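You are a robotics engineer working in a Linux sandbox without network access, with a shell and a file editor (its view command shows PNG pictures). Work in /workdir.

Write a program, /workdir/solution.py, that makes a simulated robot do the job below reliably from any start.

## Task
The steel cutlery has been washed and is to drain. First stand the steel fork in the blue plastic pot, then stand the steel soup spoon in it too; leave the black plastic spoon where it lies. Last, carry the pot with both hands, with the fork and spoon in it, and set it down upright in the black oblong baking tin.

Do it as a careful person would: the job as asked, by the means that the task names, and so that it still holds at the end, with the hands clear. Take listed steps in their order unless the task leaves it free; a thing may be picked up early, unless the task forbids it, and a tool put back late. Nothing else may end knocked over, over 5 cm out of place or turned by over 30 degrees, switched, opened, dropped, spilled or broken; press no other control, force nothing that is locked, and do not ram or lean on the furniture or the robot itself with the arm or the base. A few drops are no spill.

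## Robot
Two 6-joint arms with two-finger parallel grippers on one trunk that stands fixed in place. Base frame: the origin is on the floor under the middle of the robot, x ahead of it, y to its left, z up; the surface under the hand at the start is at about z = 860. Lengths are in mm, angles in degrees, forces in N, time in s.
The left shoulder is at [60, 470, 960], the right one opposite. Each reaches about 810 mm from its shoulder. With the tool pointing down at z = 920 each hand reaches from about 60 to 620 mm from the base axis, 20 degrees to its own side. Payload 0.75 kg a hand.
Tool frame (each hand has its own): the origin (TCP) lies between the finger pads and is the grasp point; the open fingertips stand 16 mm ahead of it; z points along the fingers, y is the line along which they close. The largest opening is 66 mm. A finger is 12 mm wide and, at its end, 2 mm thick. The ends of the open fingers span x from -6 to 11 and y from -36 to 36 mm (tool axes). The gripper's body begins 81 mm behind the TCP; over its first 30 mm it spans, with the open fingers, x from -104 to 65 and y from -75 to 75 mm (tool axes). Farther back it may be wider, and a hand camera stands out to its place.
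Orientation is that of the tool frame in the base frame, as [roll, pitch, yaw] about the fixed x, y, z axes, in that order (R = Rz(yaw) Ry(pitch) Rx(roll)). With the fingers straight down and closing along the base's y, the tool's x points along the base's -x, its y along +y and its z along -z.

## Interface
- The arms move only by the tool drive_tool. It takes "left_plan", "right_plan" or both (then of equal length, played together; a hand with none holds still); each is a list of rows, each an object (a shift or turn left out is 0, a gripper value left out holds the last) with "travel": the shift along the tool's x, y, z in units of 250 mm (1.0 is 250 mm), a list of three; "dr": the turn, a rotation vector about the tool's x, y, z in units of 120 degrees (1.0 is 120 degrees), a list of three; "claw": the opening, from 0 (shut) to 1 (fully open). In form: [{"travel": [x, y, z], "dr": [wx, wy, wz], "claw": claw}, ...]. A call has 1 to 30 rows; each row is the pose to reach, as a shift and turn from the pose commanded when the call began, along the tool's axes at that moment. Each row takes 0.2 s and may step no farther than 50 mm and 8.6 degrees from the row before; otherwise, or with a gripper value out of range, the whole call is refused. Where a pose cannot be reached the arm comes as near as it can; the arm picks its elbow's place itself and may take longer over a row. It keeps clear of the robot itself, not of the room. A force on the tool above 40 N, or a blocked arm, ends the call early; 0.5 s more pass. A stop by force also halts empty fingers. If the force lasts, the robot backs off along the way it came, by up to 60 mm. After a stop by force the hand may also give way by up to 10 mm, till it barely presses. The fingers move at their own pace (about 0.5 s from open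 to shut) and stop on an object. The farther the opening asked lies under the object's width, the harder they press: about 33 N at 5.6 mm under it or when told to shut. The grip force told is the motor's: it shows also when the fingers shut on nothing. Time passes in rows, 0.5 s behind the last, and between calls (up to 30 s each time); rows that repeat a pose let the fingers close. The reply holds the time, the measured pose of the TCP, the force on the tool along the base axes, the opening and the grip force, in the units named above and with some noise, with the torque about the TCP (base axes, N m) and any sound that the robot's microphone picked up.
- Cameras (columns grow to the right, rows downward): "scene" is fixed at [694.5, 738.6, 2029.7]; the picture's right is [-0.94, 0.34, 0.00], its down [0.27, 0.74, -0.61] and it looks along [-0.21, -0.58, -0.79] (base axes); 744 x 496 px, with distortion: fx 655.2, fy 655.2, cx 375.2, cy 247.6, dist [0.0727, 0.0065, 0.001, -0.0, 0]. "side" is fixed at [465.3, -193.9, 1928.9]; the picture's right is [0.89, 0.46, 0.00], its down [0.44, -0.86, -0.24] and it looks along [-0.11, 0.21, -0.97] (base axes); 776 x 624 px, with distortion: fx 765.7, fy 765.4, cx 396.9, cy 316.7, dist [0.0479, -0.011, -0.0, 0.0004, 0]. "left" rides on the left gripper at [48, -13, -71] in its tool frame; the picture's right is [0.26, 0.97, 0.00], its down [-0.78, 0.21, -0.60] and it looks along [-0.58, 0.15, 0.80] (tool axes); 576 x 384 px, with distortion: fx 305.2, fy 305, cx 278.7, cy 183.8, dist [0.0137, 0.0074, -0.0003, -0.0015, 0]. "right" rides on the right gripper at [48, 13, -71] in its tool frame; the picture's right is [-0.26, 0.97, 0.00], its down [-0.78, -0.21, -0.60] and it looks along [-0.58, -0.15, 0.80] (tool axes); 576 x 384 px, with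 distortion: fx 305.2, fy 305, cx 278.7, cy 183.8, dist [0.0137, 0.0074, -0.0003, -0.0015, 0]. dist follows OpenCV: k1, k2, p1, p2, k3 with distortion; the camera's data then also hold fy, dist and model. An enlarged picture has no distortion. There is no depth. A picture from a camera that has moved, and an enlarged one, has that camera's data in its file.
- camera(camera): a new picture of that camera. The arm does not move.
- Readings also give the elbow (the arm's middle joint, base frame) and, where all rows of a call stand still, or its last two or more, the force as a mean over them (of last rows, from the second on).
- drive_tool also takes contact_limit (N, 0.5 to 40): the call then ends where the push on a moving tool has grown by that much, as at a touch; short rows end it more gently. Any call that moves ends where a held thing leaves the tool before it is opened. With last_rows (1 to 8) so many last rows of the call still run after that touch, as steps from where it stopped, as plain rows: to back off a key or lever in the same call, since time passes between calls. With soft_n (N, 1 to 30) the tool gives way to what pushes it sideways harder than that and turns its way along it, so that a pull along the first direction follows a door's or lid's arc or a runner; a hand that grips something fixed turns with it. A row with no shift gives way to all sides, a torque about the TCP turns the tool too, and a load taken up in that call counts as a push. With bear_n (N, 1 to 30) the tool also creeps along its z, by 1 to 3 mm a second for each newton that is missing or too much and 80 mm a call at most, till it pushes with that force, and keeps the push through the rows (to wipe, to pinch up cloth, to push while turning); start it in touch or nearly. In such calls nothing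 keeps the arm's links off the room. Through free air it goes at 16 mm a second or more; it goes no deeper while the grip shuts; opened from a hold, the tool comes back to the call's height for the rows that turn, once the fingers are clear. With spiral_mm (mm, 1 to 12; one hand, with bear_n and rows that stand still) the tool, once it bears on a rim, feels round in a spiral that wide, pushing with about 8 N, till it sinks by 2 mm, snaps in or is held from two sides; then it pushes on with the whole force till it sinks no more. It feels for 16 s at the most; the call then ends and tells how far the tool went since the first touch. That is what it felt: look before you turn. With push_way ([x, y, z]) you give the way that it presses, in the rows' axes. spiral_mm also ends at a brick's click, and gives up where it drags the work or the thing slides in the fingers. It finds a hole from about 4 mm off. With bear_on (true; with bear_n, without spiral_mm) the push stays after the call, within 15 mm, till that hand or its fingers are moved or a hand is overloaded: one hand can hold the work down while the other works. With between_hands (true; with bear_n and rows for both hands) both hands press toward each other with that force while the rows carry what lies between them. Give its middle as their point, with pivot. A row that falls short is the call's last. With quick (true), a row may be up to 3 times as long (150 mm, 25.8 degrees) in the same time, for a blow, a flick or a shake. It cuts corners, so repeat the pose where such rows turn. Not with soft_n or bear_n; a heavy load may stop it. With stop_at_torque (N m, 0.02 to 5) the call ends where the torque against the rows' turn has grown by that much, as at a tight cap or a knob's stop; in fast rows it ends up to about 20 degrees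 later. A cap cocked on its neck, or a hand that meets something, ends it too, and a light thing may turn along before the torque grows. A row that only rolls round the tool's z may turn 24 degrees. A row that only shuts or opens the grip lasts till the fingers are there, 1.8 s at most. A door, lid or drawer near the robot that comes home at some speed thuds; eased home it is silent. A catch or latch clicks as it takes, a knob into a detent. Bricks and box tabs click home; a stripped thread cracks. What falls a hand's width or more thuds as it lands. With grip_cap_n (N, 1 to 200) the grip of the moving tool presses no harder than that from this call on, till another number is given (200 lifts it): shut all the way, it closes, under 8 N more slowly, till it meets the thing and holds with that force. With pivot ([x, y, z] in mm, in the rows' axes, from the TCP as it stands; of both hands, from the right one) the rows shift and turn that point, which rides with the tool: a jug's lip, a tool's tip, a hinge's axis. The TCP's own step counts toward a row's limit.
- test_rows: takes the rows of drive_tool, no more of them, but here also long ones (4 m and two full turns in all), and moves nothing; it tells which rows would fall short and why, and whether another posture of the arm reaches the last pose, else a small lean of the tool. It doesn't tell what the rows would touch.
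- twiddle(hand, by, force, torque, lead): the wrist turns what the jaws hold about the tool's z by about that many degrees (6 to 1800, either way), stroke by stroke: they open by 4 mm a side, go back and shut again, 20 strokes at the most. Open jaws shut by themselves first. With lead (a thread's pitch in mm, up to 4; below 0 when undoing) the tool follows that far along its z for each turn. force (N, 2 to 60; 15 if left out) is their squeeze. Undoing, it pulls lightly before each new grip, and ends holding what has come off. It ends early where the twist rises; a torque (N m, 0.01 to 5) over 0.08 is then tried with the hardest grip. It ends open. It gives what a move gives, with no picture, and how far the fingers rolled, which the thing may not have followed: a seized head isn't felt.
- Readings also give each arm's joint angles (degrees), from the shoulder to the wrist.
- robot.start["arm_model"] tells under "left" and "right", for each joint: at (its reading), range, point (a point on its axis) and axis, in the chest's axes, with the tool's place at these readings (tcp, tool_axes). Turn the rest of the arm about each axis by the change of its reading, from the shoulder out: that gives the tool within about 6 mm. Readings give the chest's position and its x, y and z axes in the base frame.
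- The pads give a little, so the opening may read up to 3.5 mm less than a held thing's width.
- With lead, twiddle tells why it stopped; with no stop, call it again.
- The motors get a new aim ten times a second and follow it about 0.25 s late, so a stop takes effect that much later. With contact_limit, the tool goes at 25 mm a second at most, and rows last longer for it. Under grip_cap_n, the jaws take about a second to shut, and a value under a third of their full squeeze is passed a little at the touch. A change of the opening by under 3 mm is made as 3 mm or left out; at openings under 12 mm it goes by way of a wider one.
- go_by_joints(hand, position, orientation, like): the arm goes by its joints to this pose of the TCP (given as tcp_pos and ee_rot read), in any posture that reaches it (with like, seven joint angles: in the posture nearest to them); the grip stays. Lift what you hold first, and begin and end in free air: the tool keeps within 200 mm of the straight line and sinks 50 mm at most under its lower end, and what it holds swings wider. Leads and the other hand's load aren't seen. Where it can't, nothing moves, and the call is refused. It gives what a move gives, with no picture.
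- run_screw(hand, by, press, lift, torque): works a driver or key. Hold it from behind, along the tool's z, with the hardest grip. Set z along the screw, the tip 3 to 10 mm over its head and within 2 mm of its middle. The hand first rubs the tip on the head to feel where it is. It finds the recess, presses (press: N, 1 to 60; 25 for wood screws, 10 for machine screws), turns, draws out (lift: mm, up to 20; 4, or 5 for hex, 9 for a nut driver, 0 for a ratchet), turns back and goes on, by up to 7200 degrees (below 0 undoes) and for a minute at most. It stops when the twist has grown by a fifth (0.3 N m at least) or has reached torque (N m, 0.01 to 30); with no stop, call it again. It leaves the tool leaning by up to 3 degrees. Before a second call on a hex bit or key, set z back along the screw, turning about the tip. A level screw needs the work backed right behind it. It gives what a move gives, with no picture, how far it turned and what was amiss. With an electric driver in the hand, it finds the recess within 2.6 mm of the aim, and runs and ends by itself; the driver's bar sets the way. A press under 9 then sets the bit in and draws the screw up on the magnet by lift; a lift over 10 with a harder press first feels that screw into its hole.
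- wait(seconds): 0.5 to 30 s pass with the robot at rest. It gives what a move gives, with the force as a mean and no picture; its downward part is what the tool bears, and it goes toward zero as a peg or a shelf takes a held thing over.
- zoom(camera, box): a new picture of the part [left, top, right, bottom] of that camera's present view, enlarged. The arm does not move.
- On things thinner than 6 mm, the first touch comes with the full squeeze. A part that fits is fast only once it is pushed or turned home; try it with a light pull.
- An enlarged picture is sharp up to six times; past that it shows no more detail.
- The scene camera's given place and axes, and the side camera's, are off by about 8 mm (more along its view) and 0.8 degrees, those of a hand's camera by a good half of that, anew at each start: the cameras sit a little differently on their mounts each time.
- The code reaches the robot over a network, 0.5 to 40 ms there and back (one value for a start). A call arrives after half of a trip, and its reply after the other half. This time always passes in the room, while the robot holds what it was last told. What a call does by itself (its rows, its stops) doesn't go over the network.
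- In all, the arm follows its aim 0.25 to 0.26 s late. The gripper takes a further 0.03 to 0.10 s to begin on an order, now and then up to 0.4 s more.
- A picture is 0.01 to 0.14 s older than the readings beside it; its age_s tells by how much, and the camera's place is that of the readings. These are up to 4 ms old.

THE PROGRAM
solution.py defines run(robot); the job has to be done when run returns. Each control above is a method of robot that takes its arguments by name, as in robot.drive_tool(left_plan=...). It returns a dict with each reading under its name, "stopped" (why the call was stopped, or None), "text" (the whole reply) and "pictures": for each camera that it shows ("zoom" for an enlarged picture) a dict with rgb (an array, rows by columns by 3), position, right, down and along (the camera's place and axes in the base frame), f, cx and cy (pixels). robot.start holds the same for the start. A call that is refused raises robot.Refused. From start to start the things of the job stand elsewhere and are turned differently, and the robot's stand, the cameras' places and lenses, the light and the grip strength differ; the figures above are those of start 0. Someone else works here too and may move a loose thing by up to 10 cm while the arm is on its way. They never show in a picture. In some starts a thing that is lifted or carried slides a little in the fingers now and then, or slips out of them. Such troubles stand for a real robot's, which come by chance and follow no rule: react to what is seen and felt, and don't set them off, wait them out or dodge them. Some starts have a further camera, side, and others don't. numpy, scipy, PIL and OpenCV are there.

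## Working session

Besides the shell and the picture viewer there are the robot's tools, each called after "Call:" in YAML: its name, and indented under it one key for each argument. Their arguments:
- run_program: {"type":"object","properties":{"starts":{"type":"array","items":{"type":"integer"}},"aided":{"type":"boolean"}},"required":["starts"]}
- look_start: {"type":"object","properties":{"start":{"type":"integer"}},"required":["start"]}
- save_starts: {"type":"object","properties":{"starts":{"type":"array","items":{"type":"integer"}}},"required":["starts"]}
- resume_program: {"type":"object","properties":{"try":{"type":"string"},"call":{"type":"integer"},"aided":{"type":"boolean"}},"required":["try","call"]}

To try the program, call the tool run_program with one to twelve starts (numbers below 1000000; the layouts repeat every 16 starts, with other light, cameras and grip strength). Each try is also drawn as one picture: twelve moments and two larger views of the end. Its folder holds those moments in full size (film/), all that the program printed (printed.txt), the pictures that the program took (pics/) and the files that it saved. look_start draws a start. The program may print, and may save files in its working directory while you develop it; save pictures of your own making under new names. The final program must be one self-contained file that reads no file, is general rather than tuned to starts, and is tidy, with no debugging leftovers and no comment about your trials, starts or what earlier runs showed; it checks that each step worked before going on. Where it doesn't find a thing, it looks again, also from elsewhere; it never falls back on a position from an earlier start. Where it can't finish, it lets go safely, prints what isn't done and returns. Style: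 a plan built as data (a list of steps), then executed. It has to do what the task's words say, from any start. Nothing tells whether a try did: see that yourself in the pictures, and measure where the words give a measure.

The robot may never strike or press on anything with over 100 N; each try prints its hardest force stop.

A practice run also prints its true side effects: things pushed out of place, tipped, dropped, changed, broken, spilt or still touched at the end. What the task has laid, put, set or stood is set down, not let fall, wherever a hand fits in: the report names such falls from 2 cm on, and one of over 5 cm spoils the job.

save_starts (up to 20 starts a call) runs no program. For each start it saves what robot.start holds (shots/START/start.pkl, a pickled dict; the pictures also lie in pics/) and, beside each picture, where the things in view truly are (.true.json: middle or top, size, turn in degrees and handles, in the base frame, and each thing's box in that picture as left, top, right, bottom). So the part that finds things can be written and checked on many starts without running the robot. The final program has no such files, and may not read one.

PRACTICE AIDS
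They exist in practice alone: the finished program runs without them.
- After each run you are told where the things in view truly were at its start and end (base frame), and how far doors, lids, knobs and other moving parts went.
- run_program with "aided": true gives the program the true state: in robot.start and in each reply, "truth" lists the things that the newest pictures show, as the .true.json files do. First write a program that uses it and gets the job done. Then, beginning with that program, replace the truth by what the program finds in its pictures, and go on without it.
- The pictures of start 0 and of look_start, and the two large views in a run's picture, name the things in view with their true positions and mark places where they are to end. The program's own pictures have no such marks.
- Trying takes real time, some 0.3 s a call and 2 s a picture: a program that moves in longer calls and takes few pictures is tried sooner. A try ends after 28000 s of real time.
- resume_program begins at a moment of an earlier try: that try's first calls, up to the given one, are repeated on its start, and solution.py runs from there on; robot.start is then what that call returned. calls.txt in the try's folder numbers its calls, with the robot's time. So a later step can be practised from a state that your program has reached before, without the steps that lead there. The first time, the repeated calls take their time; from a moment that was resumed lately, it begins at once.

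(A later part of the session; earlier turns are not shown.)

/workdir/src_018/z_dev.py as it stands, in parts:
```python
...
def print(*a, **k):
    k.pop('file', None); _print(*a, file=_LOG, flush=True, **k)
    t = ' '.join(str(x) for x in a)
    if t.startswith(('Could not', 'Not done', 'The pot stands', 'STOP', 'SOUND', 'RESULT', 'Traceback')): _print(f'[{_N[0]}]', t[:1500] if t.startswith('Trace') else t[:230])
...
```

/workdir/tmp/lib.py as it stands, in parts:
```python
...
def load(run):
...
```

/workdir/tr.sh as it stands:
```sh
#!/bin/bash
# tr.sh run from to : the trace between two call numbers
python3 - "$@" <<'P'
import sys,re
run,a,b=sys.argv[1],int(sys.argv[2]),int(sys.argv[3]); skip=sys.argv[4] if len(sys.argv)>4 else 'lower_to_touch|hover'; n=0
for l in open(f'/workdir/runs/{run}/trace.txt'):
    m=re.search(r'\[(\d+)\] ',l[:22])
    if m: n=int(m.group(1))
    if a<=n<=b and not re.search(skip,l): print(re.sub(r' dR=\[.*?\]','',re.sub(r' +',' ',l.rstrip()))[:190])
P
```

View /workdir/runs/018_start3/film.png

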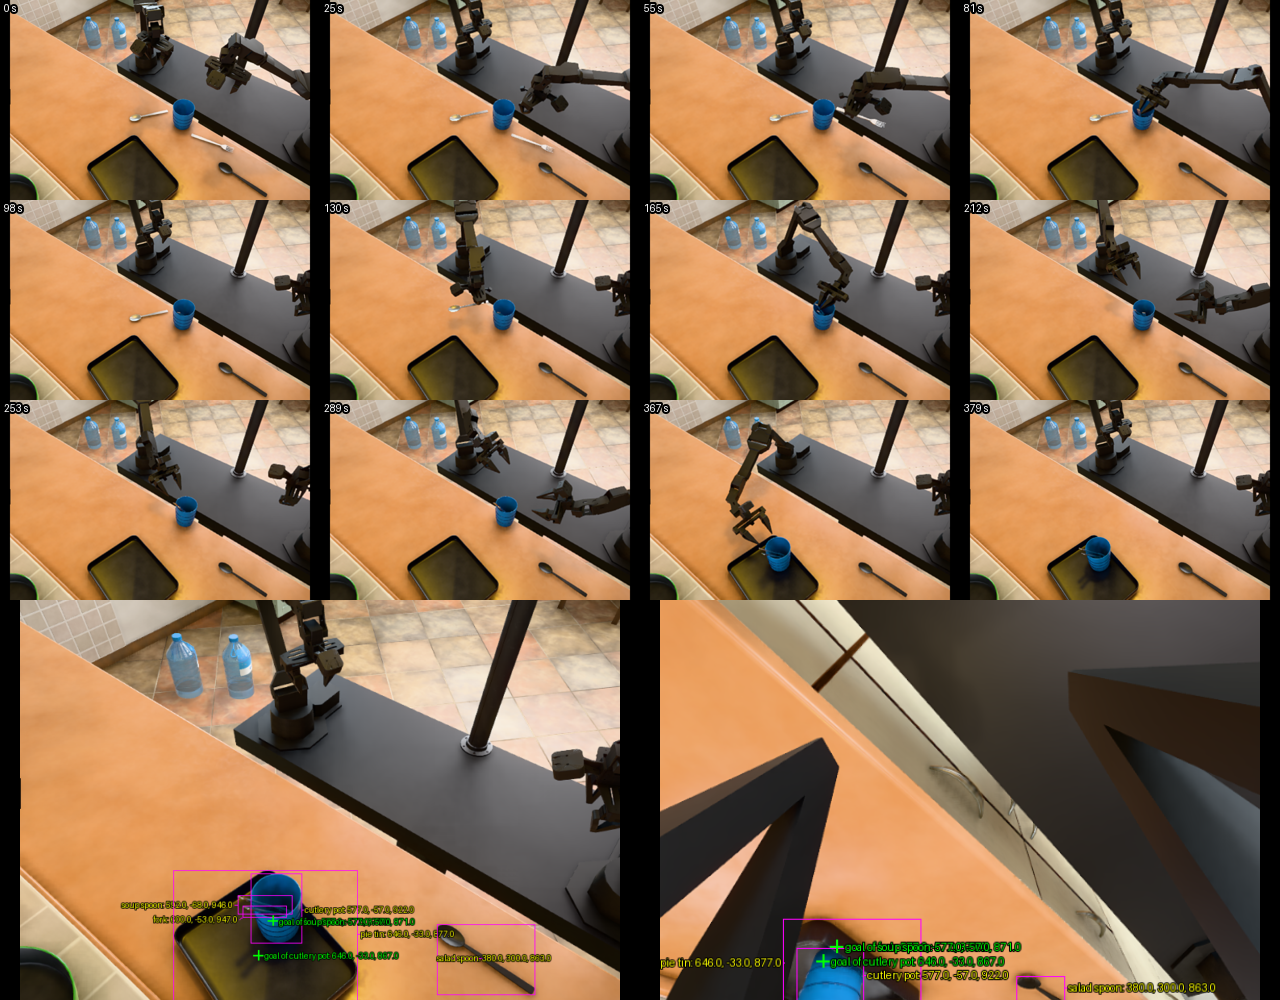

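```bash
cd /workdir && ./tr.sh 018_start3 148 215 'lower_to_touch|hover|best_of'
```

```text
[152] t=217.4 move<settle<take_pot l n=8 p=[246.8 15.8 951. ] d=[0.3 1.1 0.1] F=[-2.8, 11.4, 2.1] gap=66.0 g=0.1
[152] t=217.4 move<settle<take_pot r n=8 p=[269.9 -99.2 948.5] d=[ 0.3 -0.2 -0.7] F=[-4.9, -10.0, 3.3] gap=65.9 g=0.1
[155] t=219.8 move<settle<take_pot l n=5 p=[259.5 -1.7 959.3] d=[-1.1 0.1 0.4] F=[-6.9, 11.4, 1.1] gap=62.0 g=0.1
[155] t=219.8 move<settle<take_pot r n=5 p=[276.6 -81. 949.9] d=[0.7 0.1 0. ] F=[-5.5, -10.6, 1.0] gap=61.9 g=0.1
[158] t=222.6 move<take_pot l n=5 p=[265.1 -7.2 958. ] d=[ 1.8 2.1 -0.9] F=[-4.1, 17.0, 1.2] gap=62.4 g=1.4
[158] t=222.6 move<take_pot r n=5 p=[280.6 -77.1 947.3] d=[ 2. -3.5 -2.6] F=[-7.4, -17.3, 2.9] gap=62.4 g=2.8
[159] t=223.9 move<take_pot l n=4 p=[265. -7.3 957.9] d=[ 1.8 -0.3 -1. ] F=[-3.8, 15.2, 2.9] gap=63.1 g=3.3
[159] t=223.9 move<take_pot r n=4 p=[280.4 -76.5 947.5] d=[ 1.7 -0.7 -2.4] F=[-3.6, -18.0, 0.7] gap=63.0 g=3.3
[160] t=225.3 move<take_pot l n=4 p=[265.2 -7.3 958. ] d=[ 1.9 -0.4 -0.9] F=[-3.0, 16.2, 2.9] gap=63.0 g=3.2
[160] t=225.3 move<take_pot r n=4 p=[280.5 -76.4 947.6] d=[ 1.8 -0.4 -2.3] F=[-3.0, -18.1, 1.0] gap=63.1 g=3.6
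[161] t=226.7 move<take_pot l n=4 p=[265.4 -7.3 958. ] d=[ 2.1 -0.4 -0.9] F=[-3.1, 15.7, 3.0] gap=63.0 g=2.7
[161] t=226.7 move<take_pot r n=4 p=[280.6 -76.4 947.6] d=[ 2. -0.4 -2.3] F=[-2.9, -18.2, 1.1] gap=63.1 g=4.0
== set the pot down in the tin
[162] t=228.0 move<shift_pot<carry_pot l n=4 p=[264.5 -6. 963.2] d=[ 1.2 0.9 -3.2] F=[0.6, 9.7, -12.4] gap=62.8 g=2.8
[162] t=228.0 move<shift_pot<carry_pot r n=4 p=[278.9 -76.4 954.4] d=[ 0.3 -0.4 -3. ] F=[1.5, -10.1, -12.4] gap=62.8 g=3.4
 TRUTH [163] fork ([322.0, -15.0, 949.0], -164.0, 61) [864.0, 1034.0]
 TRUTH [163] cutlery pot ([303.0, -33.0, 921.0], -101.0, 2) [862.0, 981.0]
 TRUTH [163] soup spoon ([321.0, -39.0, 945.0], 175.0, 59) [861.0, 1030.0]
 TRUTH [164] cutlery pot ([304.0, -33.0, 922.0], -101.0, 2) [862.0, 981.0]
 TRUTH [164] soup spoon ([321.0, -39.0, 946.0], 175.0, 60) [861.0, 1031.0]
 [164] steady meant=[303.8 -17.6 867.5] h0 force 12.0 slid 2.4 trims [array([0.3, 0.1, 1.1]), array([-0.2, -0.7, 2.6])]
[165] t=231.0 move<shift_pot<carry_pot l n=5 p=[265.1 -6.4 971.8] d=[ 1.4 0.4 -3.2] F=[2.3, 6.0, -10.7] gap=62.5 g=3.6
[165] t=231.0 move<shift_pot<carry_pot r n=5 p=[279.8 -77.1 965. ] d=[ 1.4 -0.4 -2.5] F=[-0.2, -6.7, -10.8] gap=62.7 g=3.5
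 TRUTH [166] fork ([320.0, -14.0, 953.0], -157.0, 61) [868.0, 1038.0]
 TRUTH [166] cutlery pot ([304.0, -33.0, 926.0], -93.0, 3) [865.0, 986.0]
 TRUTH [166] soup spoon ([323.0, -39.0, 950.0], -179.0, 61) [865.0, 1035.0]
 TRUTH [167] fork ([320.0, -14.0, 953.0], -158.0, 61) [868.0, 1038.0]
 TRUTH [167] soup spoon ([322.0, -39.0, 950.0], -179.0, 61) [865.0, 1035.0]
 [167] steady meant=[303.8 -17.6 875. ] h0 force 12.0 slid 7.8 trims [array([-0.9, 0.1, 3. ]), array([-0.9, -0.4, 4.2])]
STOP time: 232.9 | left_tcp_pos: [265.7, -5.6, 980.0] | left_ee_rot: [-178.5, 64.6, 112.1] | left_contact_force: [1.6, -1.6, 3.4] | left_wrist_torque: [0.48, 0.07, 0.16] | left_finger_gap: 6
[168] t=232.9 move<shift_pot<carry_pot l n=5 p=[265.7 -5.6 980. ] d=[ 0.3 0.1 -0. ] F=[1.6, -1.6, 3.4] gap=61.9 g=1.2
[168] t=232.9 move<shift_pot<carry_pot r n=5 p=[279.2 -78.2 974.3] d=[ 0. -0.6 -0.4] F=[2.8, -1.8, 0.6] gap=62.3 g=1.1
Could not set the pot down in the tin: stopped in row 4 (left hand): the held thing left the tool; the commanded pose is now the measured one.
== set the pot down in the tin
[169] t=234.7 move<shift_pot<carry_pot l n=6 p=[ 255.1 -14.2 1004.4] d=[-7.6 -7.5 13. ] F=[3.1, -2.5, -8.8] gap=61.5 g=0.0
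[169] t=234.7 move<shift_pot<carry_pot r n=6 p=[270.6 -69.7 994.5] d=[-6.9 7.4 9.5] F=[2.2, -0.2, -9.7] gap=61.9 g=0.1
 TRUTH [170] fork ([303.0, -31.0, 943.0], 179.0, 60) [859.0, 1027.0]
 TRUTH [170] cutlery pot ([281.0, -37.0, 918.0], -112.0, 0) [860.0, 975.0]
 TRUTH [170] soup spoon ([296.0, -48.0, 942.0], 165.0, 61) [857.0, 1028.0]
[172] t=236.9 grip<back_away<let_go_of_pot l n=7 p=[ 258.8 -11.8 1005.4] d=[-3.9 -5.1 14. ] F=[5.5, -10.5, -5.3] gap=66.0 g=0.0
[172] t=236.9 grip<back_away<let_go_of_pot r n=7 p=[276.8 -73.1 994.9] d=[-0.7 4. 9.9] F=[4.7, 7.4, -6.8] gap=65.9 g=0.1
[173] t=239.1 move<back_away<let_go_of_pot l n=8 p=[ 245.9 33.4 1008.1] d=[-1.7 -2.3 8.7] F=[5.9, -13.9, -2.0] gap=66.0 g=0.1
[173] t=239.1 move<back_away<let_go_of_pot r n=8 p=[ 261.9 -117.4 998.7] d=[-0.4 2. 5.7] F=[6.6, 12.5, -3.3] gap=65.9 g=0.1
Could not set the pot down in the tin: the pot is no longer between the hands.
== see the pot stand in the tin
[174] t=240.2 move<rise<park l n=3 p=[ 246.8 34.2 1008.4] d=[-0.8 -1.5 8.4] F=[5.4, -6.8, -7.1] gap=66.0 g=0.1
[175] t=246.8 travel<park<survey l n=30 p=[ 115.5 41.3 1138.1] d=[ -4.5 -288.7 63.1] F=[1.0, -3.5, -6.5] gap=66.0 g=0.1
[176] t=253.4 travel<park<survey l n=30 p=[ 85.4 278.4 1071.5] d=[-34.6 -51.6 -3.5] F=[2.7, -3.6, -6.0] gap=66.0 g=0.2
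[177] t=257.1 travel<park<survey l n=16 p=[ 119.3 330.8 1078.3] d=[-0.7 0.8 3.3] F=[1.6, -1.5, -5.7] gap=66.0 g=0.0
[179] t=259.4 move<rise<park r n=5 p=[ 261.3 -118.8 1066.1] d=[-1. 0.6 6.1] F=[-0.9, 3.9, -6.8] gap=65.9 g=0.0
[180] t=266.0 travel<park<survey r n=30 p=[ 100.1 -231. 1064.5] d=[-19.9 99. -10.5] F=[2.3, 2.2, -7.5] gap=65.9 g=0.1
[181] t=269.9 travel<park<survey r n=17 p=[ 118.7 -330.2 1077.5] d=[-1.3 -0.2 2.5] F=[0.2, 2.8, -7.6] gap=65.9 g=0.1
 [184] find_pot [] -> <[281.6 -19.4 859.9] h0 t0.0>
 [184] survey [] -> {pot: <[281.6 -19.4 859.9] h0 t0.0>, tin: <[638.6 -20. 860. ] h77 t0.0>}
Could not see the pot stand in the tin: it stands elsewhere.
== take the pot in both hands
 [186] find_pot [] -> <[277.5 -29.6 859.9] h-0 t0.1>
 [186] survey [] -> {pot: <[277.5 -29.6 859.9] h-0 t0.1>, tin: <[641.6 -25.4 860. ] h78 t0.0>}
 [186] choose_headings [] -> {left: -80, right: 70}
[187] t=278.5 travel<take_pot l n=30 p=[ 164.9 104.9 1079.4] d=[-92.4 19.6 15.9] F=[-0.5, 0.5, 6.6] gap=66.0 g=0.0
[188] t=282.2 travel<take_pot l n=16 p=[ 257.9 85.6 1063.4] d=[ 0.6 0.3 -0.1] F=[-1.2, -0.7, 5.5] gap=66.0 g=0.1
[189] t=288.8 travel<take_pot r n=30 p=[ 175.9 -134.9 1074. ] d=[-61.8 4.3 10.4] F=[-0.5, -1.2, 6.7] gap=65.9 g=0.1
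[190] t=291.9 travel<take_pot r n=13 p=[ 238.9 -139.5 1063. ] d=[ 1.2 -0.3 -0.6] F=[-1.4, -0.9, 4.3] gap=65.9 g=0.0
[193] t=294.7 move<settle<take_pot l n=10 p=[259.1 85.6 954.2] d=[1.8 0.3 0.7] F=[0.5, -1.7, 6.9] gap=66.0 g=0.0
[193] t=294.7 move<settle<take_pot r n=10 p=[ 240. -139.7 954. ] d=[ 2.3 -0.5 0.4] F=[1.0, 0.1, 8.9] gap=65.9 g=0.1
[194] t=295.9 move<settle<take_pot l n=3 p=[256.1 84.9 952.4] d=[ 0.6 -0.2 -0.3] F=[3.7, -1.1, 3.2] gap=66.0 g=0.1
[194] t=295.9 move<settle<take_pot r n=3 p=[ 236.9 -139.1 952.6] d=[ 1.5 -0.3 -0.6] F=[7.3, 6.5, -1.4] gap=65.9 g=0.1
[199] t=298.3 move<settle<take_pot l n=7 p=[234.9 20.4 947.2] d=[0.3 0.4 0.5] F=[-3.5, 11.6, 2.7] gap=66.0 g=0.2
[199] t=298.3 move<settle<take_pot r n=7 p=[ 244.2 -102.6 948.9] d=[-0.5 -0.4 -0.4] F=[-4.7, -10.0, 2.1] gap=65.9 g=0.1
[202] t=300.3 move<settle<take_pot l n=5 p=[243.5 0.9 954.5] d=[-0.6 -0.2 0.1] F=[-4.0, 10.5, 2.3] gap=62.0 g=0.1
[202] t=300.3 move<settle<take_pot r n=5 p=[251.7 -84.2 950.2] d=[ 0.4 -0.2 -0.3] F=[-4.7, -7.5, 4.6] gap=61.9 g=0.0
[205] t=303.5 move<take_pot l n=5 p=[250.1 -4. 952. ] d=[ 4.6 2.8 -2.4] F=[-3.2, 15.4, 2.8] gap=62.5 g=2.0
[205] t=303.5 move<take_pot r n=5 p=[255.4 -78.5 949.4] d=[ 1.4 -2. -1.1] F=[-7.0, -14.9, 2.9] gap=62.6 g=9.8
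STOP time: 304.8 | left_tcp_pos: [249.6, -4.4, 952.2] | left_ee_rot: [-179.1, 64.3, 101.4] | left_contact_force: [-1.4, 3.3, -1.0] | left_wrist_torque: [-0.22, 0.08, -0.07] | left_finger_gap
[206] t=304.8 move<take_pot l n=4 p=[249.6 -4.4 952.2] d=[-0.1 0.3 0.6] F=[-1.4, 3.3, -1.0] gap=62.3 g=1.2
[206] t=304.8 move<take_pot r n=4 p=[255.2 -78. 949.3] d=[ 0.1 -0.2 0.4] F=[0.1, -2.5, 2.3] gap=62.6 g=1.4
Could not take the pot in both hands: stopped in row 2 (right hand): the held thing left the tool; the commanded pose is now the measured one.
== set the pot down in the tin
[207] t=306.6 move<shift_pot<carry_pot l n=6 p=[248.1 -6.4 970.9] d=[ 1.3 -1.5 9. ] F=[0.2, 11.8, -8.0] gap=63.0 g=2.9
[207] t=306.6 move<shift_pot<carry_pot r n=6 p=[252.9 -78.6 956.8] d=[ 0.2 -0.2 -1.2] F=[1.0, -9.2, -14.7] gap=63.2 g=3.4
 TRUTH [208] fork ([304.0, -40.0, 954.0], 152.0, 60) [872.0, 1037.0]
 TRUTH [208] cutlery pot ([280.0, -35.0, 930.0], -126.0, 6) [865.0, 994.0]
 TRUTH [208] soup spoon ([293.0, -52.0, 952.0], 143.0, 60) [869.0, 1036.0]
 TRUTH [209] fork ([304.0, -39.0, 955.0], 151.0, 60) [872.0, 1037.0]
 TRUTH [209] cutlery pot ([280.0, -35.0, 930.0], -126.0, 7) [865.0, 995.0]
 TRUTH [209] soup spoon ([293.0, -52.0, 953.0], 143.0, 60) [869.0, 1036.0]
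 [209] steady meant=[277.5 -29.6 867.5] h0 force 12.0 slid 1.0 trims [array([ 0.1, 0.1, -4.3]), array([-0.6, 0.9, 0.1])]
[210] t=308.2 move<shift_pot<carry_pot l n=4 p=[248.7 -6.6 976.3] d=[ 1.8 -1.8 11.3] F=[2.7, 11.4, -9.1] gap=63.2 g=3.5
[210] t=308.2 move<shift_pot<carry_pot r n=4 p=[253.7 -78.7 964.9] d=[ 1.6 -1.2 -0.7] F=[1.2, -14.1, -16.2] gap=63.4 g=3.6
 TRUTH [211] fork ([304.0, -40.0, 961.0], 155.0, 58) [879.0, 1043.0]
 TRUTH [211] cutlery pot ([280.0, -37.0, 937.0], -126.0, 5) [874.0, 999.0]
 TRUTH [211] soup spoon ([293.0, -52.0, 960.0], 146.0, 59) [877.0, 1043.0]
 [212] steady meant=[277.5 -29.6 875. ] h0 force 12.0 slid -0.8 trims [array([-0.5, -1. , -2. ]), array([-0.7, -0.6, -1.1])]
[213] t=309.8 move<shift_pot<carry_pot l n=4 p=[248.5 -5.4 981.8] d=[2.2 0.4 5.4] F=[2.9, 14.5, -11.1] gap=63.2 g=4.1
[213] t=309.8 move<shift_pot<carry_pot r n=4 p=[254. -78.6 980.6] d=[ 2.6 -0.5 2.8] F=[1.2, -14.6, -13.2] gap=63.7 g=4.0
 TRUTH [214] fork ([304.0, -40.0, 971.0], 166.0, 58) [888.0, 1054.0]
 TRUTH [214] cutlery pot ([280.0, -40.0, 947.0], -126.0, 3) [887.0, 1007.0]
 TRUTH [214] soup spoon ([293.0, -52.0, 972.0], 156.0, 59) [887.0, 1056.0]
 TRUTH [215] fork ([304.0, -40.0, 972.0], 166.0, 58) [889.0, 1055.0]
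 [215] steady meant=[277.5 -29.6 888.3] h0 force 12.0 slid 0.6 trims [array([-0.7, 0.9, 0.3]), array([-0.4, 0.4, -1.2])]
```

```bash
cd /workdir && grep -l "left the tool" runs/*/printed.txt | while read f; do echo $f; grep -c "pot.*left the tool" $f; done; python3 - <<'P'
import pickle
s,log=pickle.load(open('runs/018_start3/log.pkl','rb'))
for i in (167,168,169,205,206,207):
    n,k,r=log[i-1]
    print(i,n)
    if n=='drive_tool':
        for h in ('left','right'):
            print(h,[[round(x*250,1) for x in row['travel']] for row in k[h+'_plan']], k[h+'_plan'][0]['claw'])
    print(r['text'][:1500])
P
```

```text
runs/008_start2/printed.txt
0
runs/011_start1/printed.txt
0
runs/011_start7/printed.txt
1
runs/011_start9/printed.txt
1
runs/012_start3/printed.txt
0
runs/012_start4/printed.txt
2
runs/012_start5/printed.txt
1
runs/015_start6/printed.txt
1
runs/016_start0/printed.txt
1
runs/016_start12/printed.txt
1
runs/017_start12/printed.txt
0
runs/018_start15/printed.txt
0
runs/018_start3/printed.txt
2
167 camera
taken
168 drive_tool
left [[-1.7, -0.9, -0.3], [-3.6, -0.8, -1.7], [-7.2, -1.7, -3.5], [-10.8, -1.9, -5.2], [-14.3, -2.1, -7.0]] 0.9393939393939394
right [[-1.5, 0.5, -0.1], [-3.9, 0.7, -1.9], [-7.7, 1.2, -3.8], [-11.5, 1.4, -5.8], [-15.3, 1.6, -7.8]] 0.9393939393939394
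time: 232.9
left_tcp_pos: [265.7, -5.6, 980.0]
left_ee_rot: [-178.5, 64.6, 112.1]
left_contact_force: [1.6, -1.6, 3.4]
left_wrist_torque: [0.48, 0.07, 0.16]
left_finger_gap: 61.9
left_gripper_force: 1.2
left_joint angles: [65.1, 7.9, 0.0, 119.7, 161.5, 12.8, -163.2]
left_elbow: [101.9, 379.1, 1249.1]
right_tcp_pos: [279.2, -78.2, 974.3]
right_ee_rot: [179.2, 64.7, -111.1]
right_contact_force: [2.8, -1.8, 0.6]
right_wrist_torque: [0.23, -0.07, 0.12]
right_finger_gap: 62.3
right_gripper_force: 1.1
right_joint angles: [54.9, -1.8, 0.0, 134.0, 139.4, 20.9, -147.5]
right_elbow: [88.8, -428.9, 1262.0]
left joints allow a turn about the tool's z of: [10.0, -340.0]
right joints allow a turn about the tool's z of: [320.0, -30.0]
chest position: [0.1, 0.0, 959.8]
chest axes: [[1.0, 0.0, 0.0], [0.0, 1.0, 0.0], [0.0, 0.0, 1.0]]
stopped in row 4 (left hand): the held thing left the tool; the commanded pose is now the measured one
169 drive_tool
left [[-28.3, -10.0, -7.8], [-28.7, -10.2, -8.4], [-30.7, -11.0, -9.4], [-32.6, -11.6, -10.5], [-34.5, -12.2, -11.5], [-36.5, -12.8, -12.6]] 0.9393939393939394
right [[-24.7, 7.8, -3.8], [-25.1, 8.1, -4.4], [-26.8, 8.9, -5.4], [-28.6, 9.2, -6.3], [-30.4, 9.6, -7.3], [-32.1, 10.0, -8.3]] 0.9393939393939394
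time: 234.7
left_tcp_pos: [255.1, -14.2, 1004.4]
left_ee_rot: [178.6, 66.8, 107.4]
left_contact_force: [3.1, -2.5, -8.8]
left_wrist_torque: [-0.18, -0.01, -0.01]
left_finger_gap: 61.5
left_gripper_force: 0.0
left_joint angles: [66.4, 6.0, 0.0, 118.2, 158.1, 11.8, -161.1]
left_elbow: [96.1, 386.9, 1252.0]
right_tcp_pos: [270.6, -69.7, 994.5]
right_ee_rot: [-179.2, 66.2, -108.1]
right_contact_force: [2.2, -0.2, -9.7]
right_wrist_torque: [0.32, 0.04, 0.12]
right_finger_gap: 61.9
right_gripper_force: 0.1
right_joint angles: [56.4, -3.8, 0.0, 132.6, 135.9, 19.5, -144.0]
right_elbow: [82.0, -437.2, 1263.0]
left joints allow a turn about the tool's z of: [10.0, -340.0]
right joints allow a turn about the tool's z of: [320.0, -30.0]
chest position: [0.1, 0.0, 959.8]
chest axes: [[1.0, 0.0, 0.0], [0.0, 1.0, 0.0], [0.0, 0.0, 1.0]]
205 drive_tool
left [[0.3, -0.7, 0.9], [-1.2, -0.0, 2.4], [-2.3, -0.0, 4.8], [-3.5, -0.0, 7.2], [-3.5, -0.0, 7.2]] 0.9393939393939394
right [[0.2, 0.4, 0.7], [-1.1, 0.0, 2.4], [-2.3, 0.0, 4.8], [-3.4, 0.0, 7.2], [-3.4, 0.0, 7.2]] 0.9393939393939394
time: 303.5
left_tcp_pos: [250.1, -4.0, 952.0]
left_ee_rot: [-179.8, 64.3, 100.8]
left_contact_force: [-3.2, 15.4, 2.8]
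left_wrist_torque: [-0.23, -0.04, 0.0]
left_finger_gap: 62.5
left_gripper_force: 2.0
left_joint angles: [62.1, 11.1, 0.0, 121.7, 134.8, 22.2, -144.7]
left_elbow: [114.0, 367.1, 1243.1]
right_tcp_pos: [255.4, -78.5, 949.4]
right_ee_rot: [180.0, 64.6, -110.4]
right_contact_force: [-7.0, -14.9, 2.9]
right_wrist_torque: [0.26, -0.09, -0.19]
right_finger_gap: 62.6
right_gripper_force: 9.8
right_joint angles: [59.3, 0.1, 0.0, 138.4, 156.9, 24.4, -163.3]
right_elbow: [91.1, -418.0, 1260.2]
left joints allow a turn about the tool's z of: [30.0, -320.0]
right joints allow a turn about the tool's z of: [340.0, -10.0]
chest position: [0.1, 0.0, 959.8]
chest axes: [[1.0, 0.0, 0.0], [0.0, 1.0, 0.0], [0.0, 0.0, 1.0]]
206 drive_tool
left [[-5.5, -7.1, 0.6], [-5.5, -7.1, 0.6], [-5.5, -7.1, 0.6], [-5.5, -7.1, 0.6]] 0.9393939393939394
right [[-5.5, 5.8, -0.5], [-5.5, 5.8, -0.5], [-5.5, 5.8, -0.5], [-5.5, 5.8, -0.5]] 0.9393939393939394
time: 304.8
left_tcp_pos: [249.6, -4.4, 952.2]
left_ee_rot: [-179.1, 64.3, 101.4]
left_contact_force: [-1.4, 3.3, -1.0]
left_wrist_torque: [-0.22, 0.08, -0.07]
left_finger_gap: 62.3
left_gripper_force: 1.2
left_joint angles: [62.2, 11.2, 0.0, 121.7, 134.9, 22.3, -144.4]
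left_elbow: [114.0, 367.1, 1243.1]
right_tcp_pos: [255.2, -78.0, 949.3]
right_ee_rot: [179.4, 64.6, -110.9]
right_contact_force: [0.1, -2.5, 2.3]
right_wrist_torque: [-0.14, -0.02, 0.06]
right_finger_gap: 62.6
right_gripper_force: 1.4
right_joint angles: [59.3, 0.2, 0.0, 138.3, 156.8, 24.4, -163.0]
right_elbow: [91.1, -418.0, 1260.2]
left joints allow a turn about the tool's z of: [30.0, -320.0]
right joints allow a turn about the tool's z of: [340.0, -10.0]
chest position: [0.1, 0.0, 959.8]
chest axes: [[1.0, 0.0, 0.0], [0.0, 1.0, 0.0], [0.0, 0.0, 1.0]]
stopped in row 2 (right hand): the held thing left the tool; the commanded pose is now the measured one
207 drive_tool
left [[-25.6, -9.1, -5.2], [-26.5, -9.4, -5.8], [-28.5, -10.4, -6.7], [-30.7, -10.9, -7.7], [-33.0, -11.4, -8.7], [-35.4, -11.9, -9.6]] 0.9393939393939394
right [[-20.5, 5.8, -3.5], [-21.5, 6.0, -4.2], [-22.9, 6.9, -5.2], [-24.4, 7.3, -6.3], [-25.9, 7.7, -7.3], [-27.5, 8.1, -8.4]] 0.9393939393939394
time: 306.6
left_tcp_pos: [248.1, -6.4, 970.9]
left_ee_rot: [179.1, 65.7, 99.6]
left_contact_force: [0.2, 11.8, -8.0]
left_wrist_torque: [0.13, 0.02, 0.5]
left_finger_gap: 63.0
left_gripper_force: 2.9
left_joint angles: [62.5, 9.1, 0.0, 121.1, 133.1, 21.4, -142.7]
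left_elbow: [109.1, 376.0, 1246.9]
right_tcp_pos: [252.9, -78.6, 956.8]
right_ee_rot: [179.2, 64.6, -111.2]
right_contact_force: [1.0, -9.2, -14.7]
right_wrist_torque: [0.25, 0.05, -0.31]
right_finger_gap: 63.2
right_gripper_force: 3.4
right_joint angles: [59.6, -1.4, 0.0, 138.2, 155.9, 22.8, -161.6]
right_elbow: [86.0, -425.2, 1261.2]
left joints allow a turn about the tool's z of: [30.0, -320.0]
right joints allow a turn about the tool's z of: [330.0, -10.0]
chest position: [0.1, 0.0, 959.8]
chest axes: [[1.0, 0.0, 0.0], [0.0, 1.0, 0.0], [0.0, 0.0, 1.0]]
```

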